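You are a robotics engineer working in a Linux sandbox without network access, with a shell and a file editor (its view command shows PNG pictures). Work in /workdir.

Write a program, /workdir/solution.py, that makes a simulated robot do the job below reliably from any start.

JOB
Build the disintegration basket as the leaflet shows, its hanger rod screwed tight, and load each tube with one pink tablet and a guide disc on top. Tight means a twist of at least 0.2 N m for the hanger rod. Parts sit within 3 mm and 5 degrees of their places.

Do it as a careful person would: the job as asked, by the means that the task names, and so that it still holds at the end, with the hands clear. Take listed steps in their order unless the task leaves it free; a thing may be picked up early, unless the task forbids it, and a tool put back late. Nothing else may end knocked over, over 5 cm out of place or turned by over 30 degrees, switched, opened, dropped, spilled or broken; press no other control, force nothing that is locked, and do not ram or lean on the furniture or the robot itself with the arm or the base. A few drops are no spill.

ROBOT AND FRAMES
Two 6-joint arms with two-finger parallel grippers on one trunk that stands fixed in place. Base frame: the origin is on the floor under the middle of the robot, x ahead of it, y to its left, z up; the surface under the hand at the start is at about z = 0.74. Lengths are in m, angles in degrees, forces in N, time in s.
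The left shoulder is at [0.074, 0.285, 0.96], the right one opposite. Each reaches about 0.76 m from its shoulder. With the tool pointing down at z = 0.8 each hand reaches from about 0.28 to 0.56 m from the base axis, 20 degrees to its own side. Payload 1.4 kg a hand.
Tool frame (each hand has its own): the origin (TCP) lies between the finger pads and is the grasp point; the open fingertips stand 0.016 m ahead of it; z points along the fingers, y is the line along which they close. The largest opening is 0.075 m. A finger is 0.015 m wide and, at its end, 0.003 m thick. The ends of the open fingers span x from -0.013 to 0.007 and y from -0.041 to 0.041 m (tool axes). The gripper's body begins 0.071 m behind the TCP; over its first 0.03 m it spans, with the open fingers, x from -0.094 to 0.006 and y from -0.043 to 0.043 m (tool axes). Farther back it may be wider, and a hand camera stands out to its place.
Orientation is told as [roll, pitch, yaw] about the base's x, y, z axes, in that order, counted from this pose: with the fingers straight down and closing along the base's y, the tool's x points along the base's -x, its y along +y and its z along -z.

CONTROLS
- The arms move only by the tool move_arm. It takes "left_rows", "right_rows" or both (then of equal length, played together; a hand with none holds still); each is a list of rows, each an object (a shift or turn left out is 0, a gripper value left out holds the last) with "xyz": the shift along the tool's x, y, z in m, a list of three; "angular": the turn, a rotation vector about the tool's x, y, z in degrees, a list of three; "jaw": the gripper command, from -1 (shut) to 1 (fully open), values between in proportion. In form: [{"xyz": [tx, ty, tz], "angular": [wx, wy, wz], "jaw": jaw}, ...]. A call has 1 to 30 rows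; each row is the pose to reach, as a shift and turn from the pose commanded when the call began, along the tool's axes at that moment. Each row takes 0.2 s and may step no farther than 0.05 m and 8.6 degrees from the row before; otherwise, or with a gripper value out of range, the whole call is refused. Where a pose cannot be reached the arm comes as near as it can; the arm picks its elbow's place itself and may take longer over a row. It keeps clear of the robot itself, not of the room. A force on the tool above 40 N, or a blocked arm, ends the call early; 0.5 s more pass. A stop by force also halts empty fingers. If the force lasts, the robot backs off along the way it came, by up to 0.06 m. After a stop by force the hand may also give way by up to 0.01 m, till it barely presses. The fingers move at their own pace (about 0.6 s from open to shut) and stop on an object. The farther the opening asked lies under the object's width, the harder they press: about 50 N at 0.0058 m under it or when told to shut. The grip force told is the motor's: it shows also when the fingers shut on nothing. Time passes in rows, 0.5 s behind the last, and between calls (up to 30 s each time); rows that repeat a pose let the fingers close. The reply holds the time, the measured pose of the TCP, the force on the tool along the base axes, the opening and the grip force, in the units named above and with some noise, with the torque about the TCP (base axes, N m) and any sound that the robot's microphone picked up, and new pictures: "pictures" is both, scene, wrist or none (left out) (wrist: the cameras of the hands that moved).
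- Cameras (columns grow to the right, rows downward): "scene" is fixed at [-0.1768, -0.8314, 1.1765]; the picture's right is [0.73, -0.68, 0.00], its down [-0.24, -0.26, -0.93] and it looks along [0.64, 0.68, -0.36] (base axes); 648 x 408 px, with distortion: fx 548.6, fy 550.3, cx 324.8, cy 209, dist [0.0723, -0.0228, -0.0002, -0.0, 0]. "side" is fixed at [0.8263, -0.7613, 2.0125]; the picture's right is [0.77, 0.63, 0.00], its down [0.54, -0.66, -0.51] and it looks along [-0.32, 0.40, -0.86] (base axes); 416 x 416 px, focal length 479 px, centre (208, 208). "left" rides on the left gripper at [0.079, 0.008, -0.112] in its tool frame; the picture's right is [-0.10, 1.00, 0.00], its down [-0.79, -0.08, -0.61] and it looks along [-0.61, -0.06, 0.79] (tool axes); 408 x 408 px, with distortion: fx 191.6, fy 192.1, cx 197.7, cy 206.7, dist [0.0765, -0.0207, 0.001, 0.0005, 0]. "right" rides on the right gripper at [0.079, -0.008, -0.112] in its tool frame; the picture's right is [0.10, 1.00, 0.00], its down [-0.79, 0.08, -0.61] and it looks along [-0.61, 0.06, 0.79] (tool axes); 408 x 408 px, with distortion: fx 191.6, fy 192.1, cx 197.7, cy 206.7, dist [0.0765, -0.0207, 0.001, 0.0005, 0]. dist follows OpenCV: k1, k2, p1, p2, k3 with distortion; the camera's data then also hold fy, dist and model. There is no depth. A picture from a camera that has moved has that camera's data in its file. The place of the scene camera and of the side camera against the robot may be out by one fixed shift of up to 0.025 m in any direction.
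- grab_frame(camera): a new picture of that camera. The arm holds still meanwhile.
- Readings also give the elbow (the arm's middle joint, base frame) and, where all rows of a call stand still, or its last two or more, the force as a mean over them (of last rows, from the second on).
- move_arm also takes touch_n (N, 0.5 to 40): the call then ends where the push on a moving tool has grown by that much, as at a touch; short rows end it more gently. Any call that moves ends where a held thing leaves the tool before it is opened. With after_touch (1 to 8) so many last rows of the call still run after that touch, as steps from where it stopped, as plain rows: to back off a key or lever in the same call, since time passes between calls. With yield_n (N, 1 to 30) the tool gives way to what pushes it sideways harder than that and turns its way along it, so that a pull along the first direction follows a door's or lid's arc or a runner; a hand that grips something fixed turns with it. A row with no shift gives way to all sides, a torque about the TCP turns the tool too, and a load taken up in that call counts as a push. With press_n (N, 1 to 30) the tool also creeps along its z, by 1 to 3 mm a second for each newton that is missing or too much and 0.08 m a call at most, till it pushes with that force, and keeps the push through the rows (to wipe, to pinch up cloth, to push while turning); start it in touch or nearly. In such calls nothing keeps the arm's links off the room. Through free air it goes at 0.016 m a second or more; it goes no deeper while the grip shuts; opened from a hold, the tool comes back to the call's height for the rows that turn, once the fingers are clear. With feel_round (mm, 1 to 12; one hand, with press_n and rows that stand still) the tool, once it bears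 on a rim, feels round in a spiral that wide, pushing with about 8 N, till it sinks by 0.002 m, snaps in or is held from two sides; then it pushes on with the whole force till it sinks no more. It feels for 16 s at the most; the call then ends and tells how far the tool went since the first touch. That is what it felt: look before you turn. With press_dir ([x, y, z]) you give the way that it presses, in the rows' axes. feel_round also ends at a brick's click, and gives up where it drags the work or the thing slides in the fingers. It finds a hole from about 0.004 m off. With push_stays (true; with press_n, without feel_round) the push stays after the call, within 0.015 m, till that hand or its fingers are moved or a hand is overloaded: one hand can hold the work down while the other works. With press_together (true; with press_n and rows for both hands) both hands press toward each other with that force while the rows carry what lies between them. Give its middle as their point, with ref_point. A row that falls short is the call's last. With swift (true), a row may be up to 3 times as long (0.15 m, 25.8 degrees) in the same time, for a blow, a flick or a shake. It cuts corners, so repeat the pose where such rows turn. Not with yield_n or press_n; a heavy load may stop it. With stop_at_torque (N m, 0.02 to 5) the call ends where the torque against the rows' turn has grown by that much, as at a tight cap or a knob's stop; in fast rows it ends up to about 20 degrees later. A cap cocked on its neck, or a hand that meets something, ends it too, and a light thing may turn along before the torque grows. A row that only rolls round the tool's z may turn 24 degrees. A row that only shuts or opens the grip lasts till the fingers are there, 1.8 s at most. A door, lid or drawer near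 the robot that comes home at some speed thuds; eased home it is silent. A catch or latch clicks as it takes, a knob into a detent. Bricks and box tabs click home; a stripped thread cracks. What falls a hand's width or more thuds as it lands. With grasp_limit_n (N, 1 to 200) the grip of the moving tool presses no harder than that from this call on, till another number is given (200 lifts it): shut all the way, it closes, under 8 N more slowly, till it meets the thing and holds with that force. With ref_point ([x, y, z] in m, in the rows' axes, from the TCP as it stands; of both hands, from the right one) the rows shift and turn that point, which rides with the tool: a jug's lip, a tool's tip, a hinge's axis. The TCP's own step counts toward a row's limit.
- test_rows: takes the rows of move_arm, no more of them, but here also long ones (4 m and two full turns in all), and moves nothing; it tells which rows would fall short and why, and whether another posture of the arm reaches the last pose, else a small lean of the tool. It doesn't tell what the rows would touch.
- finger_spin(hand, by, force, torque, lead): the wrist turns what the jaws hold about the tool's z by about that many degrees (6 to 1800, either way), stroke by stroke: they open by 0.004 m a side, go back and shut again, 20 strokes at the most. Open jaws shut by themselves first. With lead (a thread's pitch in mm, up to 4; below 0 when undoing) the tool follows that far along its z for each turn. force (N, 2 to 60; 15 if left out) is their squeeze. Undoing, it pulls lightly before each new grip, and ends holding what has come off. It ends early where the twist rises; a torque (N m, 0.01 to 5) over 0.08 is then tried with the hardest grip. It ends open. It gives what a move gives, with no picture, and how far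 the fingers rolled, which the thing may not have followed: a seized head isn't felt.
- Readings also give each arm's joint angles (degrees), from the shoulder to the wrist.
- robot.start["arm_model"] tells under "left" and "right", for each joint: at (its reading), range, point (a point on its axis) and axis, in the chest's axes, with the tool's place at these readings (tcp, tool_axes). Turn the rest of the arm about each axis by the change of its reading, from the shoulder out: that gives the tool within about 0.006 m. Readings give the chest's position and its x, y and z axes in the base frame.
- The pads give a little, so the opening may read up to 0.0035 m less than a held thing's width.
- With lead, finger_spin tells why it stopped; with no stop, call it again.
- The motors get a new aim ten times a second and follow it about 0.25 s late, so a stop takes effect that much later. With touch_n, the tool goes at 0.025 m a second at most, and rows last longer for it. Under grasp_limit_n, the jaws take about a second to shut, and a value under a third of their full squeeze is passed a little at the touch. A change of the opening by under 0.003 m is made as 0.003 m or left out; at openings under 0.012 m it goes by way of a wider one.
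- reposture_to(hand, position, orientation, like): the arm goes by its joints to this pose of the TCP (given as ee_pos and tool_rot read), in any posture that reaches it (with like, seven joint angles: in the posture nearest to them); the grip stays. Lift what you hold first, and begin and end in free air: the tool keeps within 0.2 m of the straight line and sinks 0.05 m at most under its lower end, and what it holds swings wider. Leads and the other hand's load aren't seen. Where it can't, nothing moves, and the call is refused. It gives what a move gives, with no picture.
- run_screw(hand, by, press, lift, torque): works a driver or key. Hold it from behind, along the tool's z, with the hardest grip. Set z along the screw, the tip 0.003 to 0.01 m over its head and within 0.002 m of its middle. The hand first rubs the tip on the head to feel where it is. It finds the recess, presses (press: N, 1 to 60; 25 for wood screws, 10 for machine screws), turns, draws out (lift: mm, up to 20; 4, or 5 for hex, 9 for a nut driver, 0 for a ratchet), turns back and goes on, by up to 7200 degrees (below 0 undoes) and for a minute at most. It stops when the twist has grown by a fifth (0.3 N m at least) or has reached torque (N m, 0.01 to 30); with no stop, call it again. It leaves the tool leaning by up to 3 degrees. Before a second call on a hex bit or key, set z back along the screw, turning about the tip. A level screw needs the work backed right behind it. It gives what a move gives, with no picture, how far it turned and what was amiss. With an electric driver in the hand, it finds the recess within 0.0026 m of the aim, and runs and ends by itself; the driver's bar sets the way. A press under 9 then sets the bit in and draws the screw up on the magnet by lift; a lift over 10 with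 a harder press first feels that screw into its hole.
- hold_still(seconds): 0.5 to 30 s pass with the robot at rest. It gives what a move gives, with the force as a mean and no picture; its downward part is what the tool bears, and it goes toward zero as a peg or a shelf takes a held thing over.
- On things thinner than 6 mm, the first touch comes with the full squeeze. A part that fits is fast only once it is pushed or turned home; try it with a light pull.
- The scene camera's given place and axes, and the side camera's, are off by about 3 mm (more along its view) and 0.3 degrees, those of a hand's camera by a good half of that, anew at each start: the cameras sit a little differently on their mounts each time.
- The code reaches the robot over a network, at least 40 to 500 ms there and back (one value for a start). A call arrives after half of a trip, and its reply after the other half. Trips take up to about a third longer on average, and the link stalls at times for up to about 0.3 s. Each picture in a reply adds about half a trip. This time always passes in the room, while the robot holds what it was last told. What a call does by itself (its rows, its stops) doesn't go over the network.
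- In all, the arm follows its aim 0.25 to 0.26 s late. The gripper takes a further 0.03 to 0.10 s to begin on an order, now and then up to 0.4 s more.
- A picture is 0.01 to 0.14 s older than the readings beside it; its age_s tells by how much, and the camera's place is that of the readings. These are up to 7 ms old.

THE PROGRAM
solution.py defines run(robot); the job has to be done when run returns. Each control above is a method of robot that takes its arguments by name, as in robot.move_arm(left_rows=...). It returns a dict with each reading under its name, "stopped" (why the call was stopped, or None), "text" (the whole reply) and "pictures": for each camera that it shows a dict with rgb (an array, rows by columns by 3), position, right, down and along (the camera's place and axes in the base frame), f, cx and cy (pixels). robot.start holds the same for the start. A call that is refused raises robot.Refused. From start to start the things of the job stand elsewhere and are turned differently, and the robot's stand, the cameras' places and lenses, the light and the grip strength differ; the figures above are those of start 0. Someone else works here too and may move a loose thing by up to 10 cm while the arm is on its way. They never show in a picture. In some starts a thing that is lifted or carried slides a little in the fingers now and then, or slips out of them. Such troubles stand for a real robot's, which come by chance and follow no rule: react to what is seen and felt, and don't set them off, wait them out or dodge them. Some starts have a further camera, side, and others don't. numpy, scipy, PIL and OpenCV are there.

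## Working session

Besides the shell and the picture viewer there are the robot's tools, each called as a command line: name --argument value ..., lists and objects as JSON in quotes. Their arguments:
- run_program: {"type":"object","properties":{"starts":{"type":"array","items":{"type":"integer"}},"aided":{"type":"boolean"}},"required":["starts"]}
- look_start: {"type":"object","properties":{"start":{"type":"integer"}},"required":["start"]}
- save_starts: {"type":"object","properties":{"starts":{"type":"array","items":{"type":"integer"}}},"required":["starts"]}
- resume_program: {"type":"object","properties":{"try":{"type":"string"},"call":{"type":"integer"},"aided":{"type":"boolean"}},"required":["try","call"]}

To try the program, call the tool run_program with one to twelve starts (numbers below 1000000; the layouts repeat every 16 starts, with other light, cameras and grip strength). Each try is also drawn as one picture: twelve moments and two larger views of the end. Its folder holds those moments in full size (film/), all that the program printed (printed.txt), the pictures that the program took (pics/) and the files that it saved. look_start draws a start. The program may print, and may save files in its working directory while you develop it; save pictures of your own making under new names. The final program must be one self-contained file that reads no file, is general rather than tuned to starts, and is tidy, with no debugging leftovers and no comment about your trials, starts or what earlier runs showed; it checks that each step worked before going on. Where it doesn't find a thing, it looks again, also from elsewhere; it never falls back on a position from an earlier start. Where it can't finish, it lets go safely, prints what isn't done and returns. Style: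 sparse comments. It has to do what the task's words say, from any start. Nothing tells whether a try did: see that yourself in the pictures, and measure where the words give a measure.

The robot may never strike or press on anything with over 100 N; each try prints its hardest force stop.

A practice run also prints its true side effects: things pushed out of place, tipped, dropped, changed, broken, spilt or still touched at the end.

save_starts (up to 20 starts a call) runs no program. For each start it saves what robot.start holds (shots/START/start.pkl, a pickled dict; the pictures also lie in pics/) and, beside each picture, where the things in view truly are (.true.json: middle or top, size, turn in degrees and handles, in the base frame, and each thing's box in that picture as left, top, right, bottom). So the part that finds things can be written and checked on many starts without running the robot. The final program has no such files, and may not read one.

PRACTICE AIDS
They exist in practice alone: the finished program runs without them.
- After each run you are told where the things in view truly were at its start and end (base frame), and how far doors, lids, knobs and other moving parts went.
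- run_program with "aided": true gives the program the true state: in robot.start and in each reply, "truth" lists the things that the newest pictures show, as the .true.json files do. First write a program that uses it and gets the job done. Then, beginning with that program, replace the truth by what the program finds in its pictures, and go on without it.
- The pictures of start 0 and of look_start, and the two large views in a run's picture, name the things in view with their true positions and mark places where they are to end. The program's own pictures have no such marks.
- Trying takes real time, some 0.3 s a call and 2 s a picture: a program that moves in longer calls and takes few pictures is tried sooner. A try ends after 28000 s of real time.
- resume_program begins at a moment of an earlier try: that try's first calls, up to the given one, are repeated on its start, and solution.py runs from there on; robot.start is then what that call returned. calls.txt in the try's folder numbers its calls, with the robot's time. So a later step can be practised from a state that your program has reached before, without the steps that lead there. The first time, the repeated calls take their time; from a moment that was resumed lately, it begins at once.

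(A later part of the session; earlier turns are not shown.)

```bash
cd /workdir && cat src/p5_find.py src/p6_plan.py
```

```text
# ---------------------------------------------------------------- finding things

def balance_colours(views, base):
    """Takes the colour of the bench round the stand as each camera's grey."""
    u, v = grid(np.arange(-0.1, 0.12, 0.01), np.arange(-0.4, 0.4, 0.01))
    points = carry(base, np.c_[u, v, 0 * u + TABLE - PLATE_Z])
    for arm in {view.arm for view in views}:
        own = [view for view in views if view.arm is arm]
        colours = np.vstack([sample(view.rgb, view.pixel(points))[view.shows(points)] for view in own])
        dull = np.ptp(colours, axis=1) < 0.35 * colours.max(1)
        arm.bench_colour = np.median(colours[dull], 0)
    for view in views:
        for channel in ('colour', 'grey', 'green', 'pink'):
            vars(view).pop(channel, None)


def ring_of(inner, outer, cell):
    half = int(outer / cell)
    radius = np.hypot(*np.mgrid[-half:half + 1, -half:half + 1]) * cell
    return ((radius >= inner) & (radius <= outer)).astype(np.float32)


class Plan:
    """Plan views of a part of the bench, fused from several pictures."""

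    CELL = 2 * MM

    def __init__(self, views, frame, near, far, half_width):
        self.views, self.frame = views, frame @ shift(near, -half_width, -frame[2, 3])
        self.shape = int((far - near) / self.CELL), int(2 * half_width / self.CELL)
        self.middle, self.pixels = frame[:3, 3], {}

    def point(self, row, column, z):
        return (self.frame @ shift(row * self.CELL, column * self.CELL, z))[..., :3, 3]

    def cell(self, points):
        return carry(inv(self.frame), np.atleast_2d(points))[..., :2] / self.CELL

    def fuse(self, channel, z):
        """The median of the pictures at a height, of a channel or a function of the view; NaN where none shows it."""
        if z not in self.pixels:
            cells = np.dstack([*np.indices(self.shape) * self.CELL, np.full(self.shape, z)])
            points = carry(self.frame, cells).astype(np.float32)
            self.pixels[z] = []
            for view in self.views:
                uv = view.pixel(points).astype(np.float32)
                shown = (sample(view.open_sky, uv, cv2.INTER_NEAREST) > 0) & (norm(points - view.eye) < 0.66)
                self.pixels[z].append((uv, shown))
        images = [channel(view) if callable(channel) else getattr(view, channel) for view in self.views]
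        stack = np.array([np.where(shown, sample(image, uv), np.nan) for image, (uv, shown) in zip(images, self.pixels[z])])
        stack.sort(0)
        count = (~np.isnan(stack)).sum(0, keepdims=True)
        return sum(np.take_along_axis(stack, k, 0)[0] for k in (np.maximum(count - 1, 0) // 2, count // 2)) / 2

    def peaks(self, score, least, apart):
        score = np.nan_to_num(score, nan=-9)
        rows, columns = np.nonzero((score == ndimage.maximum_filter(score, int(2 * apart / self.CELL) + 1)) & (score > least))
        return sorted(zip(score[rows, columns], rows, columns), reverse=True)

    def rectangles(self, image, length, width, turns, most=1, band=0.012):
        """Poses on the bench where a rectangle stands out most above its border."""
        half = int((np.hypot(length, width) / 2 + band) / self.CELL)
        u, v = np.mgrid[-half:half + 1, -half:half + 1] * self.CELL
        scores = []
        for turn in turns:
            along, across = u * np.cos(turn) + v * np.sin(turn), v * np.cos(turn) - u * np.sin(turn)
            out = np.maximum(abs(along) - length / 2, abs(across) - width / 2)
            inside, border = (out < 0) & (out > -2 * band), (out > 0) & (out < band)
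            scores.append(cv2.filter2D(image, -1, np.float32(inside / inside.sum() - border / border.sum())))
        scores = np.array(scores)
        return [at(self.point(row, column, TABLE)) @ rot(Z, bearing(self.frame[:3, 0]) + turns[scores[:, row, column].argmax()])
                for _, row, column in self.peaks(scores.max(0), 0.03, 0.03)[:most]]

    def patches(self, mask, least):
        """Rectangles (pose, length, width) round the parts of a mask that are wider than least, the largest first."""
        mask = cv2.morphologyEx(mask.astype(np.uint8), cv2.MORPH_OPEN, ring_of(0, least / 2, self.CELL).astype(np.uint8))
        contours = cv2.findContours(mask, cv2.RETR_EXTERNAL, cv2.CHAIN_APPROX_NONE)[0]
        for contour in sorted(contours, key=cv2.contourArea, reverse=True):
            (row, column), size, turn = cv2.minAreaRect(contour[..., ::-1].copy())
            yield (at(self.point(row, column, TABLE)) @ rot(Z, bearing(self.frame[:3, 0]) + turn * DEG),
                   *(np.array(size) + 1) * self.CELL)

    def mean_over(self, image, inner, outer):
        """The mean over a ring round each cell."""
        ring = ring_of(inner, outer, self.CELL)
        return cv2.filter2D(image, -1, ring / ring.sum())


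def lying(place, direction):
    return at(place) @ rot(Z, direction) @ rot(Y, np.pi / 2)


def best_views(views, place, most=6):
    return sorted((view for view in views if view.shows(place)[0]), key=lambda view: norm(view.eye - place))[:most]


def find_tubes(plan):
    layers = [np.nan_to_num(plan.fuse('green', TABLE + z)) for z in (0.013, 0.04, 0.066)]
    upright = np.minimum.reduce([plan.mean_over(layer, 0, 9 * MM) for layer in layers])
    top = np.nan_to_num(plan.fuse('grey', TABLE + TUBE_LEN), nan=1)
    rim = plan.mean_over(top, 10.5 * MM, 13.5 * MM) - np.maximum(plan.mean_over(top, 5 * MM, 8 * MM), plan.mean_over(top, 16 * MM, 19 * MM))
    peaks = plan.peaks(upright, 0.018, 0.015)[:20] + plan.peaks(rim * (upright > 0.02), 0.04, 0.015)[:10]
    guesses = [(at(plan.point(row, column, TABLE + TUBE_LEN / 2 + 2 * MM)), slack(15, 4, 0.5, 0.01)) for _, row, column in peaks]
    low = plan.mean_over(layers[0], 0, 7 * MM)
    turns = np.arange(0, 180, 10) * DEG

    def moved(along, across, turn):
        row, column = carry(rot(Z, turn), np.array([[along, across, 0]]))[0, :2] / plan.CELL
        return cv2.warpAffine(low, np.array([[1, 0, -column], [0, 1, -row]]), low.shape[::-1])

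    flat = np.array([np.minimum.reduce([moved(along, 0, turn) for along in (-0.029, -0.01, 0.01, 0.029)])
                     - sum(np.maximum(moved(0, across, turn), 0) for across in (-0.024, 0.024)) / 2 for turn in turns])
    for _, row, column in plan.peaks(flat.max(0), 0.018, 0.02)[:12]:
        direction = bearing(plan.frame[:3, 0]) + turns[flat[:, row, column].argmax()]
        guesses.append((lying(plan.point(row, column, TABLE + TUBE_R), direction), np.array([2, 10, 10, 140, 30, 0.1]) * MM))
    return [Fit(best_views(plan.views, guess[:3, 3]), tube_shape, guess, room, (6, 4, 3, 2, 1.5))
            for guess, room in guesses if best_views(plan.views, guess[:3, 3])]


def find_tablets(plan):
    pink = np.fmax.reduce([plan.fuse('pink', TABLE + z) for z in (0.004, 0.011, 0.018)])
    pink = np.nan_to_num(pink)
    score = plan.mean_over(pink, 0, 4 * MM) - plan.mean_over(np.maximum(pink, 0), 14 * MM, 18 * MM)
    fits = []
    for _, row, column in plan.peaks(score, 0.1, 0.008)[:20]:
        place = plan.point(row, column, TABLE + 0.006)
        if best_views(plan.views, place):
            fits.append(Fit(best_views(plan.views, place), tablet_shape, at(place), slack(10, 6, 1, 0.01), (5, 3, 2, 1.5)))
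    return fits


def find_discs(plan):
    fits = []
    for z in (TABLE + 0.0235, TABLE + DISC_THICK):
        grey = np.nan_to_num(plan.fuse('grey', z), nan=1)
        brightest = cv2.dilate(plan.mean_over(grey, 0, 3 * MM), ring_of(20 * MM, 23 * MM, plan.CELL).astype(np.uint8))
        for _, row, column in plan.peaks(plan.mean_over(grey, 0, 9 * MM) - brightest, 0.15, 0.012)[:14]:
            place = plan.point(row, column, z - DISC_THICK / 2)
            if best_views(plan.views, place):
                fits.append(Fit(best_views(plan.views, place), disc_shape, at(place), slack(6, 1.5, 0.5, 0.01), (3, 2, 1.5)))
    return fits


def find_lid(plan):
    fits = []
    grey = np.nan_to_num(plan.fuse('grey', TABLE + LID_THICK), nan=1)
    places = plan.point(*np.indices(plan.shape), TABLE)
    grey[norm((places - plan.middle)[..., :2]) < 0.065] = 0.7
    for _ in range(3):
        _, row, column, turn = match_plate(grey, plan.CELL, 11 * MM)
        guess = at(plan.point(row, column, TABLE + LID_THICK)) @ rot(Z, bearing(plan.frame[:3, 0]) + turn)
        grey[norm((places - guess[:3, 3])[..., :2]) < PLATE_R] = 0.7
        if best_views(plan.views, guess[:3, 3]):
            fits.append(Fit(best_views(plan.views, guess[:3, 3]), lid_shape, guess, slack(6, 2, 1, 6)))
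    return fits


def find_disc_rack(plan, discs):
    """The dark rack under the row of discs."""
    dark = -np.clip(np.nan_to_num(plan.fuse('grey', TABLE + 0.004), nan=1), 0.5, 1.05)
    guesses = plan.rectangles(dark, *DISC_RACK[:2], np.arange(0, 180, 3) * DEG, 3)
    if len(discs) > 1:
        a, b = max(itertools.combinations(discs, 2), key=lambda pair: norm(pair[0] - pair[1]))
        guesses += [at([*(a + b)[:2] / 2, TABLE]) @ rot(Z, bearing(a - b)) @ shift(y=side * RAIL_OFFSET) for side in (-1, 1)]
    fits = [Fit(best_views(plan.views, guess[:3, 3]), box_shape(DISC_RACK), guess @ shift(z=DISC_RACK[2] / 2), slack(4, 1, 0.1, 3), (3, 2, 1.5))
            for guess in guesses if best_views(plan.views, guess[:3, 3])]
    best = max(fits, key=lambda fit: fit.quality + 0.1 * sum(norm(disc - fit.place) < 0.13 for disc in discs), default=None)
    return best and at([*best.place[:2], TABLE]) @ rot(Z, bearing(best.pose[:3, 0]))


def find_leaflet_foot(plan):
    """The middle of the leaflet's lower edge, with x pointing behind it."""
    grey = np.clip(np.nan_to_num(plan.fuse('grey', TABLE + 0.003), nan=1), 0.9, 1.5)
    grey[:int(plan.cell(plan.middle)[0, 0] + 0.06 / plan.CELL)] = 1
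    u, v = np.mgrid[-110:111, -110:111] * plan.CELL
    best = (0, 0, 0, 0)
    for turn in np.arange(-30, 30.1, 1.5) * DEG:
        behind, along = u * np.cos(turn) + v * np.sin(turn), v * np.cos(turn) - u * np.sin(turn)
        step = np.sign(behind) * (abs(behind) < 0.012) * (abs(along) < 0.21)
        _, score, _, (column, row) = cv2.minMaxLoc(cv2.filter2D(grey, -1, np.float32(step / abs(step).sum())))
        best = max(best, (score, row, column, turn))
    return at(plan.point(best[1], best[2], TABLE)) @ rot(Z, bearing(plan.frame[:3, 0]) + best[3]) if best[0] > 0.06 else None


def find_holder(plan):
    top = np.nan_to_num(plan.fuse('grey', TABLE + HOLDER[2]), nan=1)
    foot = np.nan_to_num(plan.fuse('grey', TABLE + 0.004), nan=1)
    grey = np.clip(np.maximum(top, foot), 0.5, 1.1)
    block = plan.mean_over(grey, 0.05, 0.065) - plan.mean_over(grey, 0, 0.026)
    hole = np.minimum(plan.mean_over(top, 0.011, 0.02), 0.85) - plan.mean_over(top, 0, 0.005)
    away = norm((plan.point(*np.indices(plan.shape), TABLE) - plan.middle)[..., :2])
    fits = []
    for _, row, column in plan.peaks((np.minimum(hole, 0.4 * block) + 0.2 * hole) * (away > 0.1) * (away < 0.45), 0.02, 0.015)[:16]:
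        guess = at(plan.point(row, column, TABLE + HOLDER[2] / 2))
        views = best_views(plan.views, guess[:3, 3], 5)
        fits += [Fit(views, box_shape(HOLDER), guess @ rot(Z, turn), slack(4, 1, 0.1, 10), (3, 2, 1.5))
                 for turn in np.arange(0, 90, 15) * DEG if views]
    return fits


# ---------------------------------------------------------------- what stands on the bench

class Solid:
    """A box about its middle, or a cylinder along its z. One that does not bear only marks room to keep out of."""

    def __init__(self, pose, size, is_round=False, bears=True):
        self.pose, self.half, self.is_round, self.bears = pose, np.array(size) / 2, is_round, bears

    def distance(self, points):
        local = abs((points - self.pose[:3, 3]) @ self.pose[:3, :3])
        x, y, z = local[..., 0] - self.half[0], local[..., 1] - self.half[1], local[..., 2] - self.half[2]
        if self.is_round:
            x, y = np.hypot(local[..., 0], local[..., 1]) - self.half[0], -1.
        outside = np.sqrt(np.maximum(x, 0) ** 2 + np.maximum(y, 0) ** 2 + np.maximum(z, 0) ** 2)
        return outside + np.minimum(np.maximum(np.maximum(x, y), z), 0)


def block(foot, length, width, height, bears=True):
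    return Solid(foot @ shift(z=height / 2), (length, width, height), bears=bears)


def post(foot, radius, height):
    return Solid(foot @ shift(z=height / 2), (2 * radius, 2 * radius, height), True)


def clearance(solids, tools, balls, far=0.03):
    """For each tool pose, the smallest gap (up to far) between balls that ride on it and the bench or the solids."""
    points = carry(tools, balls[:, :3])
    gap = np.minimum((points[..., 2] - balls[:, 3]).min(-1) - TABLE, far)
    for group in np.array_split(np.argsort(balls[:, 2]), min(4, len(balls))):
        middle = balls[group, :3].mean(0)
        bound = (norm(balls[group, :3] - middle) + balls[group, 3]).max()
        middles = carry(tools, middle[None])[..., 0, :]
        for solid in solids:
            near = solid.distance(middles) < bound + gap
            if near.any():
                gap[near] = np.minimum(gap[near], (solid.distance(points[near][:, group]) - balls[group, 3]).min(-1))
    return gap


def sight_room(solids, place, toward):
    """How widely the line of sight that leaves a place in some direction passes the solids."""
    line = place + unit(toward)[..., None, :] * np.arange(0.025, 0.09, 0.008)[:, None]
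    return np.minimum.reduce([solid.distance(line).min(-1) for solid in solids])


def grip(lean, height, ahead=0., deep=9 * MM):
    """The tool in a thing's frame: the point (ahead, deep) of the fingers lies on the thing's axis at this height."""
    return shift(z=height) @ facing(0, lean * DEG) @ shift(-ahead, 0, -deep)


def tip_grip(lean, lowest):
    """A grip with the lowest corner of the fingers at a given height, and near the thing's axis."""
    tool = grip(lean, 0, min(lean / 6, 4) * MM, 14 * MM)
    return shift(z=lowest - carry(tool, FINGER)[:, 2].min()) @ tool


class Kind:
    """A kind of part: its cylinders (radius, bottom, top), how it looks, and the grips that suit it, each with a cost.
    The jaws close on it to shut at the least, so that a tablet on its edge is not crushed."""

    def __init__(self, name, parts, width, shape, grips, spins=24, reversible=True, lift=0.035, touch=0., squeeze=25, shut=0.):
        self.name, self.parts, self.width, self.shape = name, parts, width, shape
        self.lift, self.touch, self.squeeze, self.shut = lift, touch, squeeze, shut
        self.apart = 0.05 if not reversible else 0.85 * width
        self.bottom, self.top = min(low for _, low, _ in parts), max(high for _, _, high in parts)
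        self.grips, self.grip_costs = map(np.array, zip(*grips))
        self.turns = rot(Z, np.arange(spins) * 2 * np.pi / spins)
        if reversible:
            self.turns = np.vstack([self.turns, rot(X, np.pi) @ self.turns])
        rings = [circle((0, 0, z), radius, 8 + 10 * (radius > 0.02), np.zeros(3))[0] for radius, low, high in parts
                 for z in np.linspace(low, high, int((high - low) / 0.02) + 2)]
        self.balls = np.pad(np.vstack(rings), ((0, 0), (0, 1)))

    def solids(self, pose):
        return [post(pose @ shift(z=low), radius, high - low) for radius, low, high in self.parts]


LEANS = range(0, 61, 5)
TUBE = Kind('tube', [(TUBE_R, -TUBE_LEN / 2, TUBE_LEN / 2)], 2 * TUBE_R, tube_shape,
            [(grip(lean, TUBE_LEN / 2 - depth * MM), cost) for lean in range(-70, 76, 5)
             for depth, cost in ((2, 1.5), (12, 0), (26, 0.3)) if lean > 0 or lean % 10 == 0], spins=36)
LID = Kind('top plate', [(PLATE_R, -LID_THICK, 0), (HUB_R, 0, HUB_HEIGHT)], 2 * HUB_R, lid_shape,
           [(rot(Z, spin * DEG) @ tip_grip(lean, 2.5 * MM), 0) for lean in LEANS for spin in range(0, 60, 10)],
           spins=6, reversible=False)
ROD = Kind('rod', [(ROD_R, -ROD_LEN, KNOB_HEIGHT + BUTTON_HEIGHT), (KNOB_R, 0, KNOB_HEIGHT)], 2 * KNOB_R, rod_shape,
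           [(grip(lean, 9 * MM), 0) for lean in LEANS], spins=36, reversible=False, lift=0.05, squeeze=50)
TABLET = Kind('tablet', [(TABLET_R, -TABLET_THICK / 2, TABLET_THICK / 2)], 2 * TABLET_R, tablet_shape,
              [(tip_grip(lean, -1.7 * MM), 0) for lean in LEANS], spins=36, touch=6 * MM, squeeze=20, shut=7.5 * MM)
DISC = Kind('disc', [(DISC_R, -DISC_THICK / 2, DISC_THICK / 2)], 2 * DISC_R, disc_shape,
            [(tip_grip(lean, 0.5 * MM), lean / 12) for lean in LEANS], spins=36, squeeze=40)


class Thing:
    def __init__(self, kind, pose, merit=1.):
        self.kind, self.pose, self.merit = kind, pose, merit
        self.in_lee = None  # whether the basket, once it stands, puts it out of easy reach

    @property
    def place(self):
        return self.pose[:3, 3]

    @property
    def solids(self):
        return self.kind.solids(self.pose)


def furniture(plan, base, things):
    """The stand, the racks, the leaflet and other blocks on the bench."""
    foot = base @ shift(z=TABLE - PLATE_Z)
    solids = [block(foot, 0.14, 0.14, 0.012), block(foot, 0.112, 0.112, 0.019), post(foot, PLATE_R, PLATE_Z - TABLE),
              post(base, 0.004, 0.016)]
    for pose, length, width in itertools.islice(plan.patches(plan.fuse(lambda view: np.float32(is_blue(view.colour)), TABLE + 0.008) > 0.5, 0.04), 1):
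        solids += [block(pose, length, width, 0.008), block(pose, length - 0.045, width - 0.045, 0.015, False)]
    discs = [thing.place for thing in things if thing.kind is DISC]
    rack = find_disc_rack(plan, discs)
    if rack is not None:
        rail = RAIL_OFFSET * np.sign(sum(np.sign((disc - rack[:3, 3]) @ rack[:3, 1]) for disc in discs) + 0.5)
        solids += [block(rack, *DISC_RACK), block(rack @ shift(y=rail), DISC_RACK[0], 0.017, 0.014),
                   block(rack @ shift(y=-rail), DISC_RACK[0], 0.012, 0.014)]
    leaflet = find_leaflet_foot(plan)
    if leaflet is not None:
        solids.append(block(leaflet @ rot(Y, 28 * DEG) @ shift(0.1, 0, -0.01), 0.2, 0.45, 0.32, False))
    places = plan.point(*np.indices(plan.shape), TABLE)
    dark = cv2.morphologyEx(np.uint8(plan.fuse('grey', TABLE + 0.004) < 0.76), cv2.MORPH_CLOSE, np.ones((7, 7))) > 0
    dark &= (np.minimum.reduce([solid.distance(places) for solid in solids]) > 0.03) & (abs(carry(inv(foot), places)[..., 0]) < 0.19)
    blocks = [block(pose, length, width, 0.1, False) for pose, length, width in plan.patches(dark, 0.04) if max(length, width) > 0.11]
    solids += [solid for solid in blocks if all(solid.distance(thing.place) > 0 for thing in things)]
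    return solids


# ---------------------------------------------------------------- planning

BODY = [block(shift(-0.02), 0.32, 0.44, 1.4), block(shift(), 0.325, 0.87, 0.92),
        *(post(shift(0.06, y), 0.075, 1.01) for y in (-0.3, 0.3))]
FOREARM_BALLS = np.array([[0, 0, -z, 0.04] for z in (0, 0.05, 0.1)])


def stretch_cost(q):
    """High where the elbow is nearly straight, and the arm follows its aim badly."""
    return (20 * DEG / (q[..., 2] - ELBOW_BEND)) ** 1.5


class Goal:
    """Where a thing is to be taken or let go; the hand comes straight down to it from rise above.
    After failures, other postures are preferred."""

    def __init__(self, kind, pose, solids, rise, gape, sight_cost=0, failures=0):
        self.kind, self.pose, self.solids, self.rise, self.gape = kind, pose, solids, rise, gape
        self.sight_cost = sight_cost
        self.whim, self.taste = min(2 * failures, 4), np.random.default_rng(failures).normal(0, 1.5, 6)
        self.tables = {}

    def judge(self, arm, tools):
        """The cost of each tool pose: infinite where it is out of reach or something is in the way."""
        costs = np.full(len(tools), np.inf)
        q, q_above = arm.solve(tools), arm.solve(shift(z=self.rise) @ tools)
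        which = np.flatnonzero(~np.isnan(q + q_above).any(-1))
        hand = hand_balls(self.kind.width + self.gape)
        solids = self.solids + BODY
        which = which[clearance(solids + self.kind.solids(self.pose), tools[which], hand, 0.001) > 0.5 * MM]
        lifts = shift(z=np.r_[0.006, np.arange(0.025, self.rise + 0.015, 0.025)])
        gap = clearance(solids, lifts[:, None] @ tools[which], hand, 0.012).min(0)
        body_gap = clearance(solids, lifts[:, None] @ tools[which], PALM, 0.025).min(0)
        body_gap = np.minimum(body_gap, clearance(self.solids, arm.root @ link_frames(q[which])[1], FOREARM_BALLS))
        q, stretch = q[which], np.maximum(stretch_cost(q), stretch_cost(q_above))[which]
        eye = (tools[which] @ arm.mount)[:, :3, 3] - self.pose[:3, 3]
        cost = (0.008 / np.maximum(gap, 1e-4) + 0.02 / np.maximum(body_gap, 1e-4) + stretch
                + (abs(q[:, 4:]) / [1.3, 1.7]).sum(1) ** 2 + 2 * np.maximum(0.5 - unit(eye)[:, 2], 0) / 0.3)
        cost += self.sight_cost * np.clip(1.5 - 2.5 * sight_room(solids, self.pose[:3, 3], eye) / self.kind.width, 0, 1)
        cost += self.whim * np.cos(q @ self.taste) ** 2
        costs[which] = np.where((gap > 1 * MM) & (body_gap > 4 * MM), cost, np.inf)
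        return costs

    def options(self, arm, grips):
        """For each grip, the lowest cost and the tool pose that has it."""
        tools = self.pose @ self.kind.turns[None] @ grips[:, None]
        costs = self.judge(arm, tools.reshape(-1, 4, 4)).reshape(tools.shape[:2])
        return costs.min(1), tools[np.arange(len(grips)), costs.argmin(1)]

    def table(self, arm):
        if arm not in self.tables:
            self.tables[arm] = self.options(arm, self.kind.grips)
        return self.tables[arm]


def best_leg(arms, start, end):
    """The best way to carry a thing from one goal to another in one grip."""
    legs = []
    for arm in arms:
        (there, picks), (back, places) = start.table(arm), end.table(arm)
        costs = there + back + start.kind.grip_costs
        k = costs.argmin()
        legs.append(SimpleNamespace(cost=costs[k], arm=arm, pick=picks[k], place=places[k], end=end))
    return min(legs, key=lambda leg: leg.cost)


def first_leg(arms, start, end, rests):
    """The first leg of the cheapest journey, which may set the thing down once or twice to take it anew."""
    best = best_leg(arms, start, end)
    cost, stop_cost = best.cost, 6
    if cost > 14:
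        firsts = [leg for leg in (best_leg(arms, start, rest) for rest in rests) if leg.cost < np.inf]
        lasts = [(best_leg(arms, rest, end).cost, rest) for rest in rests]
        for leg in firsts:
            onward = min(last + (0 if rest is leg.end else stop_cost + best_leg(arms, leg.end, rest).cost)
                         for last, rest in lasts)
            if leg.cost + stop_cost + onward < cost:
                best, cost = leg, leg.cost + stop_cost + onward
    return best if cost < np.inf else None


def odd_leg(arms, start, rests, random):
    """The best leg to a rest among many grips that lie a little beside the usual ones, if there is any."""
    beside = random.uniform([-3 * MM, 0, -4.5 * MM, 0, -3 * DEG, 0], [3 * MM, 0, 0, 0, 3 * DEG, 0], (2500, 6))
    grips = rot(Z, random.uniform(0, 10 * DEG, len(beside))) @ random.choice(start.kind.grips, len(beside)) @ twist(beside)
    legs = []
    for arm in arms:
        there, picks = start.options(arm, grips)
        there += norm(beside[:, :3]) / MM
        best = np.argsort(there)[:20]
        for rest in rests:
            back, places = rest.options(arm, grips[best])
            legs += [SimpleNamespace(cost=there[k] + cost, arm=arm, pick=picks[k], place=place, end=rest)
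                     for k, cost, place in zip(best, back, places) if there[k] + cost < np.inf]
    return min(legs, key=lambda leg: leg.cost, default=None)


def free_spots(arms, solids, base, count=4):
    """Open places on the bench in easy reach of an arm."""
    u, v = grid(np.arange(-0.18, 0.1, 0.015), np.arange(-0.45, 0.45, 0.015))
    places = carry(base, np.c_[u, v, 0 * u + TABLE - PLATE_Z])
    room = np.minimum.reduce([solid.distance(places) for solid in solids + BODY])
    reach = np.array([norm((places - arm.root[:3, 3])[:, :2]) for arm in arms])
    merit = np.minimum(room, 0.08) - 0.4 * np.maximum(abs(reach - 0.38).min(0) - 0.05, 0) - 0.03 * reach.max(0)
    spots = []
    for k in np.argsort(-merit):
        if len(spots) < count and room[k] > 0.03 and all(norm(places[k] - spot) > 0.09 for spot in spots):
            spots.append(places[k])
    return spots


def rests_for(kind, spots, solids):
    """Ways to set a thing down for a new grip."""
    height = -kind.bottom
    poses = [at(spot) @ shift(z=height + drop) for spot in spots for drop in ((0, 0.009) if height < 0.006 else (0,))]
    if kind is TUBE:
        poses += [lying(spot + [0, 0, TUBE_R], turn * DEG) for spot in spots for turn in range(0, 180, 30)]
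    return [Goal(kind, pose, solids, kind.lift, 0.01) for pose in poses if kind is not ROD
            and min(solid.distance(carry(pose, kind.balls[:, :3])).min() for solid in solids) > 0.012]
```

```bash
cd /workdir && cat src/p7_site.py src/p8_hand.py
```

```text
# ---------------------------------------------------------------- the workplace

PARK = (-30, 0.2, 1.0, 0)
SURVEY = [(-15, 0.26, 0.98, 0), (12, 0.26, 0.98, 0), (42, 0.26, 0.98, 0),
          (45, 0.44, 0.98, 15), (28, 0.44, 0.98, 15), (10, 0.44, 0.98, 15), (-10, 0.44, 0.98, 15)]
ELSEWHERE = [(0, 0.19, 0.95, -15), (30, 0.19, 0.95, -15), (55, 0.3, 0.98, 0),
             (48, 0.55, 0.97, 32), (34, 0.55, 0.97, 32), (20, 0.55, 0.97, 32), (4, 0.55, 0.97, 32), (-14, 0.55, 0.97, 32)]
OWN_WIDTH = 0.45  # to either side of the stand; what lies farther out is likely somebody else's
FINDERS = {TUBE: find_tubes, LID: find_lid, ROD: find_holder, DISC: find_discs, TABLET: find_tablets}


class Workplace:
    """The arms, and what they have seen of the bench."""

    def __init__(self, robot):
        self.robot = robot
        self.arms = [Arm(robot, side) for side in ('left', 'right')]
        self.active = None
        self.base = None
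        self.fixed, self.loose, self.fitted = [], [], []
        self.furniture, self.fences, self.holder = [], [], None
        self.failures = []

    def failures_of(self, kind, place):
        return sum(other is kind and norm((spot - place)[:2]) < 0.012 for other, spot in self.failures)

    def on_base(self, place):
        return norm((place - self.base[:3, 3])[:2]) < PLATE_R + 5 * MM

    def on_bench(self, place):
        """Whether a place is well behind the front edge of the bench."""
        return (place - self.base[:3, 3]) @ self.base[:3, 0] > -0.2

    def solids(self, but=None):
        return self.fixed + self.fences + [solid for thing in self.loose + self.fitted if thing is not but for solid in thing.solids]

    def other_hand(self, arm):
        return post(at(self.arms[arm is self.arms[0]].tool[:3, 3] - [0, 0, 0.03]), 0.11, 0.4)

    def room(self, arm, joints, solids, opening):
        frames = [arm.root @ frame for frame in link_frames(joints)]
        riding = np.vstack([hand_balls(opening), arm.load])
        return np.minimum(clearance(solids + BODY, frames[3], riding), clearance(solids, frames[1], FOREARM_BALLS))

    def go(self, arm, goal, opening=None, look=False):
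        """Takes the arm to these joint angles by the shortest of a few ways that is clear."""
        if np.isnan(goal).any():
            raise Setback('out of reach')
        if self.active not in (None, arm):
            self.park()
        self.active = arm
        solids = self.solids() + [self.other_hand(arm)]
        last_width = arm.opening if opening is None else opening

        def raised(q):
            above = arm.solve(shift(z=np.array([0.03, 0.06, 0.1])) @ arm.pose(q))
            back = [[q - [0, angle, 0, 0, 0, 0]] for angle in (0.1, 0.2, 0.35, 0.55)]
            return [[]] + [[p] for p in above if not np.isnan(p).any()] + back

        ways = [np.array([arm.joints] + up + down + [goal]) for up in raised(arm.joints) for down in raised(goal)]
        best = None
        for way in sorted(ways, key=lambda way: norm(np.diff(forward(way)[:, :3, 3], axis=0)).sum() + 0.02 * len(way)):
            joints = np.vstack([np.linspace(a, b, int(abs(a - b).max() / 0.025) + 2) for a, b in zip(way, way[1:])])
            gap = np.concatenate([self.room(arm, half, solids, width) for half, width
                                  in zip(np.array_split(joints, 2), (max(arm.opening, last_width), last_width))])
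            gone = np.r_[0, np.cumsum(norm(np.diff(forward(joints)[:, :3, 3], axis=0)))]
            wanted = np.minimum(0.025, np.minimum(gap[0] + 0.2 * gone, gap[-1] + 0.2 * (gone[-1] - gone)) - 0.002)
            shortfall = (wanted - gap).max()
            if best is None or shortfall < best[0]:
                best = shortfall, way
            if shortfall <= 0:
                break
        print('  go', arm.side, len(best[1]), round(best[0], 4), (arm.pose(goal)[:3, 3] * 1e3).round(), (goal / DEG).round())  #D
        if best[0] > 0.015 or gap[-1] < 0:
            raise Setback('no clear way')
        arm.travel(best[1][1:], opening=opening, look=look)
        arm.check()
        return arm.look() if look else None

    def park(self):
        arm, self.active = self.active, None
        self.go(arm, arm.station(*PARK))
        self.active = None

    def survey(self, stations, aside=0):
        views = []
        for arm in sorted(self.arms, key=lambda arm: arm is not self.active):
            for swing, *rest in stations:
                with suppress(Setback):
                    views.append(self.go(arm, arm.station(swing + aside, *rest), 0, look=True))
        return views

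    def calibration_poses(self, arm, view, base, count=6):
        """Postures of wide variety, well above the bench, from which the camera sees the base."""
        random = np.random.default_rng(0)
        places = base[:3, 3] + random.uniform([-0.25, -0.2, 0.14], [0.03, 0.2, 0.3], (40000, 3))
        yaw, lean, roll = random.uniform([-2.5, -1, -0.6], [2.5, 0.6, 0.6], (40000, 3)).T
        tools = at(places) @ rot(Z, yaw) @ rot(Y, lean) @ rot(X, roll) @ DOWN
        q = arm.solve(tools, 6 * DEG)
        seen = carry(inv(tools @ arm.mount), base[None, :3, 3])[:, 0]
        uv = view.image_of(seen) - view.centre
        good = (abs(q[:, 0]) < 1.2) & (norm(seen) < 0.34) & (abs(uv - [0, -105]) < [120, 45]).all(1)
        q, tools = q[good], tools[good]
        behind = block(base @ shift(x=0.28), 0.4, 2, 1)
        q = q[clearance([block(base, 2, 2, 0.12), behind, *BODY, self.other_hand(arm)], tools, hand_balls(0)[::3]) > 0.01]
        chosen = [arm.joints]
        for _ in range(count if len(q) else 0):
            chosen.append(q[norm((q[:, None] - chosen) * [3, 2, 2, 1, 1, 0.6]).min(1).argmax()])
        return sorted(chosen[1:], key=lambda q: q[5])

    def calibrate(self, views):
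        """Finds the base and the errors of the arms. Returns the views with those taken on the way."""
        calibration = Calibration(self.arms)

        def add(view):
            fit = spot_base(view)
            if fit:
                calibration.add(view, fit)
            return view

        for view in views:
            add(view)
        if not calibration.sightings:
            raise Setback('the lower plate was not found')
        calibration.solve()
        base = calibration.base
        self.fixed = [block(base @ shift(z=-0.02), 0.6, 1.4, 0.13), block(base @ shift(x=0.34), 0.3, 0.7, 0.22)]
        for arm in self.arms[::-1]:
            own = next(view for view in views if view.arm is arm)
            for q in self.calibration_poses(arm, own, base):
                with suppress(Setback):
                    views.append(add(self.go(arm, q, look=True)))
        calibration.solve()
        print('calibration', len(calibration.sightings), norm(calibration.misses).round(1), calibration.x[:3], [a.offset / DEG for a in self.arms])  #D
        self.calibration = calibration  #D
        self.base = calibration.base
        for view in views:
            view.update()
        balance_colours(views, self.base)
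        return views

    def support(self, pose, kind, reach=0.008):
        """How far up a thing has to go to rest on the bench or the furniture; None if that is more than reach either way."""
        lifts = np.arange(-reach, reach, 0.25 * MM)
        balls = kind.balls * [0.25, 0.25, 1, 1] if is_upright(pose) else kind.balls
        free = clearance([solid for solid in self.fixed if solid.bears], shift(z=lifts) @ pose, balls) > 0
        return lifts[free.argmax()] if free.any() and not free[0] else None

    def on_support(self, pose, kind, reach=0.008):
        return shift(z=self.support(pose, kind, reach) or 0) @ pose

    def across(self, place):
        return (place - self.base[:3, 3]) @ self.base[:3, 1]

    def merit(self, kind, fit):
        """High for a find that is well seen, lies within the job's part of the bench and rests on something."""
        merit = fit.quality - 3 * max(abs(self.across(fit.place)) - OWN_WIDTH, 0) - self.on_base(fit.place)
        if self.furniture and kind is not ROD:
            merit -= 0.3 * (self.support(fit.pose, kind) is None)
            merit -= 0.5 * any(solid.distance(fit.place) < 4 * MM for solid in self.fixed if solid.half[2] > 0.015)
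        return merit

    def likeliest(self, kind, fits, count):
        """The best of the finds, without those that repeat a better one."""
        things = []
        for thing in sorted((Thing(kind, fit.pose, self.merit(kind, fit)) for fit in fits), key=lambda thing: -thing.merit):
            if thing.merit > 0.15 and all(norm((thing.place - other.place)[:2]) > kind.apart for other in things):
                things.append(thing)
        return sorted(things, key=lambda thing: 0.1 * self.failures_of(kind, thing.place) - thing.merit)[:count]

    def take_stock(self, views, wanted, furnish):
        """Finds so many loose things of each kind, and if asked also the furniture. Tells whether all were well seen."""
        plan = Plan(views, self.base, -0.27, 0.36, 0.64)
        fits = {kind: FINDERS[kind](plan) for kind, count in wanted.items() if count}
        if furnish:
            self.furniture = []
            things = [thing for kind in fits for thing in self.likeliest(kind, fits[kind], wanted[kind])]
            self.furniture = furniture(plan, self.base, things)
        if ROD in fits and (furnish or self.holder is None or self.failures_of(ROD, self.holder.place)):
            self.holder = next(iter(self.likeliest(ROD, fits[ROD], 1)), self.holder)
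        self.fixed = self.furniture + ([Solid(self.holder.pose, HOLDER)] if self.holder else [])
        things = [thing for kind in fits if kind is not ROD for thing in self.likeliest(kind, fits[kind], wanted[kind])]
        for thing in things:
            thing.pose = self.on_support(thing.pose, thing.kind)
        if wanted[ROD] and self.holder:
            things.append(Thing(ROD, at([*self.holder.place[:2], TABLE + 0.005 + ROD_LEN]), self.holder.merit))
        for kind in fits:  #D
            print(kind.name, [(round(float(f.merit), 2), *(f.place * 1e3).round().astype(int).tolist()) for f in self.likeliest(kind, fits[kind], wanted[kind] + 2)])  #D
        self.loose = [thing for thing in self.loose if self.on_base(thing.place)] + things
        edges = [side * max([OWN_WIDTH + 0.02] + [side * self.across(thing.place) + 0.07 for thing in things]) for side in (-1, 1)]
        self.fences = [block(self.base @ shift(0.1, edge + 0.3 * np.sign(edge), TABLE - PLATE_Z), 0.5, 0.6, 0.12) for edge in edges]
        return all(self.in_sight(kind) >= count for kind, count in wanted.items())

    def in_sight(self, kind):
        return sum(thing.kind is kind and thing.merit > 0.35 for thing in self.loose)

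    def look_round(self, wanted, views=()):
        """Takes stock of the bench, and looks again from elsewhere if something is missing."""
        furnish, aside = bool(views), 7 * np.sin(2.4 * len(self.failures))
        views = list(views) or self.survey(SURVEY, aside)
        if not self.take_stock(views, wanted, furnish):
            self.take_stock(views + self.survey(ELSEWHERE, aside), wanted, furnish)


# ---------------------------------------------------------------- taking and setting down

GAPE, RAKE_GAP = 10 * MM, 10 * MM
SLIDES = [shift(x * MM, 0, z * MM + 0.01) @ rot(Y, turn * DEG) @ shift(z=-0.01)
          for x, z, turn in itertools.product(range(-8, 9, 4), range(-4, 13, 4), (-8, 0, 8))]
PECKS = [radius * MM * np.array([np.cos(2.4 * k), np.sin(2.4 * k), 0]) for k, radius in enumerate([0, 0, *np.linspace(1, 3, 14)])]


def turned_like(pose, model):
    """The pose, spun about its own z to lie as near as it can to the model."""
    return pose @ rot(Z, bearing((inv(pose) @ model)[:3, 0]))


class Hands(Workplace):
    def is_hidden(self, thing, place, view):
        return thing.kind in (TABLET, DISC) and sight_room(self.solids(thing), place, view.eye - place) < 0.3 * thing.kind.width

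    def sight(self, thing, views, across=4):
        """Measures a thing that rests on the bench anew, unless something stands before it."""
        views = [view for view in views if not self.is_hidden(thing, thing.place, view)]
        if not views:
            print('  sight hidden')  #D
            return
        level = inv(thing.pose) @ at(thing.place)
        spin = 4 if thing.kind is LID or not is_upright(thing.pose) else 0.01
        fit = Fit(views, thing.kind.shape, thing.pose, slack_about(level, slack(across, 1, 0.3, spin)), (6, 4, 3, 2, 1.5))
        print('  sight', thing.kind.name, round(fit.quality, 2), fit.count, (fit.place - thing.place) * 1e3)  #D
        if fit.quality < (0.2 if thing.kind is ROD else 0.3):
            self.loose.remove(thing)
            raise Setback(f'the {thing.kind.name} is not where it was')
        thing.pose = fit.pose

    def pick(self, thing, leg):
        arm, kind = leg.arm, thing.kind
        grasp = inv(thing.pose) @ leg.pick
        self.robot.tag = 'hover'  #D
        views = [self.go(arm, arm.solve(shift(z=kind.lift) @ leg.pick), kind.width + GAPE, look=True)]
        self.sight(thing, views)
        tool = self.on_support(thing.pose, kind) @ grasp
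        arm.descend(tool, (0.024, 0.014, 0.007))
        level = self.feel_top(arm, tool, (tool @ inv(grasp))[2, 3] + DISC_THICK / 2) if kind is DISC and is_upright(thing.pose) else None
        self.robot.tag = 'at'  #D
        self.sight(thing, views * (level is None) + [arm.look()], 2)
        tool = thing.pose @ grasp
        if level is None:
            arm.settle(shift(z=0.007) @ tool, MM, 3)
            arm.descend(tool, (0.004, 0.002))
            arm.push(tool, shift(z=-kind.touch) @ tool)
        else:
            tool[2, 3] = level
            arm.descend(tool, (0.007, 0.003, 0))
            arm.settle(tool, MM, 4, 0.7 * MM)
        print('  tips', (carry(arm.tool, FINGER)[:, 2].min() - thing.place[2] - kind.bottom) * 1e3, arm.miss(tool)[:3] * 1e3)  #D
        arm.look()  #D
        arm.jaws(kind.shut, 6, grasp_limit_n=kind.squeeze)
        print('  width', arm.opening, arm.reply[arm.side + '_finger_force'])  #D
        hold = inv(arm.tool) @ thing.pose
        if not self.grips(arm, kind):
            arm.jaws(kind.width + GAPE)
            arm.rise(kind.lift)
            raise Setback(f'the {kind.name} was missed')
        self.loose.remove(thing)
        arm.held, arm.hold = thing, shift(y=-hold[1, 3]) @ hold
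        arm.descend(tool, [h for h in (0.008, 0.016, 0.028, 0.04) if kind is ROD])
        arm.rise(kind.lift - (arm.tool - tool)[2, 3])

    def awkwardness(self, kind, pose, solids):
        """The cost of the best grip on a thing."""
        goal = Goal(kind, pose, solids, kind.lift, GAPE)
        return min((goal.table(arm)[0] + kind.grip_costs).min() for arm in self.arms)

    def plan_drag(self, thing, solids):
        """The arm, the pose of its shut fingers and the move that best bring a thing to where it can be gripped.
        A flat thing is drawn by its top, a lying tube is raked from behind."""
        kind, random = thing.kind, np.random.default_rng(len(self.failures))
        if is_upright(thing.pose):
            ways = [(way, [0, 0, kind.top]) for way in circle((0, 0, 0), 1, 16, 0)[0] if kind not in (TUBE, ROD)]
        else:
            along = unit(thing.pose[:3, 2] * [1, 1, 0])
            ways = [(way, [0, 0, 4 * MM] - (behind + RAKE_GAP + 3 * MM) * way) for line, behind in ((along, TUBE_LEN / 2), (np.cross(along, [0, 0, 1]), TUBE_R))
                    for way in (line, -line)]
        yaw, lean, roll = random.uniform([-np.pi, 0, -np.pi], [np.pi, 60 * DEG, np.pi], (12000, 3)).T
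        turns = facing(yaw, lean) @ rot(Z, roll)
        tips = carry(turns, hand_balls(0)[hand_balls(0)[:, 2] > 15 * MM, :3])
        turns = at(-tips[np.arange(len(tips)), tips[..., 2].argmin(1)]) @ turns
        options = []
        for (way, touch), arm in itertools.product(ways, self.arms):
            tools = at(thing.place + touch) @ turns
            tools = tools[arm.reaches(tools)][:500]
            costs = np.zeros(len(tools))
            for length in np.arange(0, 0.091, 0.015):
                pose, raised = at(length * way) @ thing.pose, at(length * way + [0, 0, 1.5 * MM])
                if length and (clearance(solids + BODY, raised @ thing.pose[None], kind.balls)[0] < MM or not self.on_bench(pose[:3, 3])):
                    break
                costs = np.maximum(costs, Goal(kind, pose, solids, 0.03, -kind.width).judge(arm, raised @ tools))
                if not np.isfinite(costs).any():
                    break
                if length > 0.02:
                    options.append((costs.min() + 40 * length, arm, tools[costs.argmin()], length * way))
        best = (np.inf,)
        for cost, arm, tool, move in sorted(options, key=lambda option: option[0]):
            if cost + 3 < best[0]:
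                farther = norm((thing.place + move - arm.root[:3, 3])[:2]) - norm((thing.place - arm.root[:3, 3])[:2])
                cost += min(self.awkwardness(kind, at(move) @ thing.pose, solids), 40 + 200 * farther)
                best = min(best, (cost, arm, tool, move), key=lambda option: option[0])
        print('DRAG', kind.name, thing.place * 1e3, len(options), best[0], best[1:] and (best[1].side, best[3] * 1e3, best[1].solve(best[2]) / DEG, round(np.arccos(-best[2][2, 2]) / DEG)))  #D
        return best[1:]

    def drag(self, thing, arm, tool, move):
        before, length = thing.place, norm(move) + RAKE_GAP * (not is_upright(thing.pose))
        self.robot.tag = 'drag'  #D
        self.sight(thing, [self.go(arm, arm.solve(shift(z=0.03) @ tool), 0, look=True)])
        tool = at((thing.place - before) * [1, 1, 0]) @ tool
        arm.descend(tool, (0.02, 0.014, 0.01))
        arm.settle(shift(z=0.009) @ tool, MM, 3)
        arm.sink(shift(z=0.009) @ tool, np.arange(2, 14 if is_upright(thing.pose) else 10, 2) * MM, 2.5 * MM)
        print('  down', arm.miss(tool)[:3] * 1e3); arm.look()  #D
        press, high = (arm.pressing(3 * MM), arm.miss(tool)[2]) if is_upright(thing.pose) else (np.eye(4), 0)
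        arm.push(*[at(way * unit(move)) @ shift(z=high * max(1 - way / 0.015, 0)) @ press @ tool for way in np.arange(0, length + MM, 0.003)])
        print('  dragged', arm.miss(at(move) @ tool)[:3] * 1e3); arm.look()  #D
        thing.pose = at(move) @ thing.pose
        arm.rise(0.03)

    @staticmethod
    def feel_top(arm, tool, top):
        """Touches a flat top with shut fingers. Returns the height of the tool, put right by what that top is out."""
        touching = shift(z=top - carry(tool, FINGER)[:, 2].min()) @ tool
        opening = arm.opening
        arm.creep(shift(z=7 * MM) @ touching)
        arm.jaws(0)
        arm.push(touching, arm.pressing(3.5 * MM) @ shift(z=-2.5 * MM) @ touching)
        error = arm.miss(touching)[2] + 0.4 * MM
        print('  top', error * 1e3)  #D
        arm.push(shift(z=10 * MM) @ touching)
        arm.jaws(opening)
        return tool[2, 3] + error

    @staticmethod
    def grips(arm, kind):
        return max(kind.width - 4.5 * MM, kind.shut + 1.5 * MM) < arm.opening < kind.width + 2 * MM

    def see_load(self, arm, view):
        """Measures how the thing lies in the fingers."""
        kind = arm.held.kind
        if not self.grips(arm, kind):
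            raise Setback(f'the {kind.name} slipped out')
        if self.is_hidden(arm.held, (view.tool @ arm.hold)[:3, 3], view):
            return
        room = slack_about(inv(arm.hold) @ shift(z=0.01), np.r_[np.array([1, 0.5, 1]) * MM, np.array([0.7, 3, 0.7]) * DEG])
        if kind is DISC:
            pose, clearness = match_bores(view, view.tool @ arm.hold, room)
            pose = turned_like(pose, view.tool @ arm.hold)
            seen = clearness > 0.06
        else:
            fit = Fit([view], kind.shape, view.tool @ arm.hold, room)
            if kind is not TABLET:
                slid = max((Fit([view], kind.shape, view.tool @ slide @ arm.hold, room) for slide in SLIDES), key=lambda fit: fit.count)
                slid = Fit([view], kind.shape, slid.pose, room)
                print('  slid', fit.count, slid.count, (inv(view.tool) @ slid.pose - arm.hold)[:3, 3] * 1e3, untwist(inv(view.tool) @ slid.pose @ inv(arm.hold))[3:] / DEG)  #D
                fit = slid if slid.count > 1.25 * fit.count + 5 else fit
            pose, seen = fit.pose, fit.count > 12
            clearness = fit.count, fit.quality  #D
        hold = inv(view.tool) @ pose
        print('  load', np.round(clearness, 2), (hold - arm.hold)[:3, 3] * 1e3, untwist(hold @ inv(arm.hold))[3:] / DEG)  #D
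        if seen:
            arm.hold = hold

    def let_go(self, arm, gape, rise=0.035):
        thing = arm.held
        thing.pose = arm.tool @ arm.hold
        arm.jaws(thing.kind.width + gape, 4)
        arm.held = None
        arm.take_lead()
        arm.rise(rise)
        return thing

    def bring(self, leg):
        """Carries the held thing to high over its seat. Returns its pose in the seat, spun as the grip has it."""
        arm, end = leg.arm, leg.end
        pose = min(end.pose @ end.kind.turns, key=lambda turn: norm(untwist(inv(turn) @ leg.place @ arm.hold)[3:]))
        if end.kind is not LID:
            pose = turned_like(pose, leg.place @ arm.hold)
        self.robot.tag = 'gate'  #D
        self.go(arm, arm.solve(shift(z=end.rise) @ pose @ inv(arm.hold), 0), look=True)
        return pose

    def line_up(self, leg, pose, see_seat, over, within=0.8 * MM):
        """Looks and corrects until the held thing hangs so far over its seat. Returns the tool pose that puts it home."""
        arm = leg.arm
        for _ in range(5):
            view = arm.look()
            self.robot.tag = 'low'  #D
            self.see_load(arm, view)
            tool = see_seat(view) @ pose @ inv(arm.hold)
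            turned = norm(untwist(inv(leg.place) @ tool)[3:5]) > 5 * DEG
            if turned and leg.end.judge(arm, (pose @ inv(arm.hold))[None])[0] == np.inf:
                raise Setback(f'the {arm.held.kind.name} has turned in the fingers')
            miss = arm.miss(over @ tool)
            if norm(miss[:2]) < within and abs(miss[2]) < 2.5 * MM:
                break
            if miss[2] > 6 * MM:
                arm.descend(over @ tool, [h for h in (0.05, 0.02, 0.009, 0.004, 0) if h < miss[2] - 0.002])
            arm.settle(over @ tool, 0.75 * within)
        return tool

    def enter(self, leg, see_seat, entry, depth):
        """Lowers the held thing into a seat whose mouth it meets at this height over its place. Where it lands on the rim,
        it is lifted, seen anew and tried a little to one side. Returns the tool pose that puts it home."""
        arm, pose = leg.arm, self.bring(leg)
        for aside in PECKS:
            tool = self.line_up(leg, pose, see_seat, at(aside) @ shift(z=entry + 3.5 * MM))
            mouth = at(aside) @ shift(z=entry) @ tool
            arm.sink(mouth, np.arange(MM, depth + 4 * MM, 2 * MM), 5 * MM)
            print('  enter', aside * 1e3, arm.miss(mouth)[:3] * 1e3)  #D
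            if arm.miss(mouth)[2] < -0.6 * depth:
                return tool
            self.robot.tag = 'rim'; arm.look()  #D
            arm.creep(shift(z=14 * MM) @ mouth, shift(z=3.5 * MM) @ mouth)
        raise Setback(f'the {arm.held.kind.name} does not go in')
```

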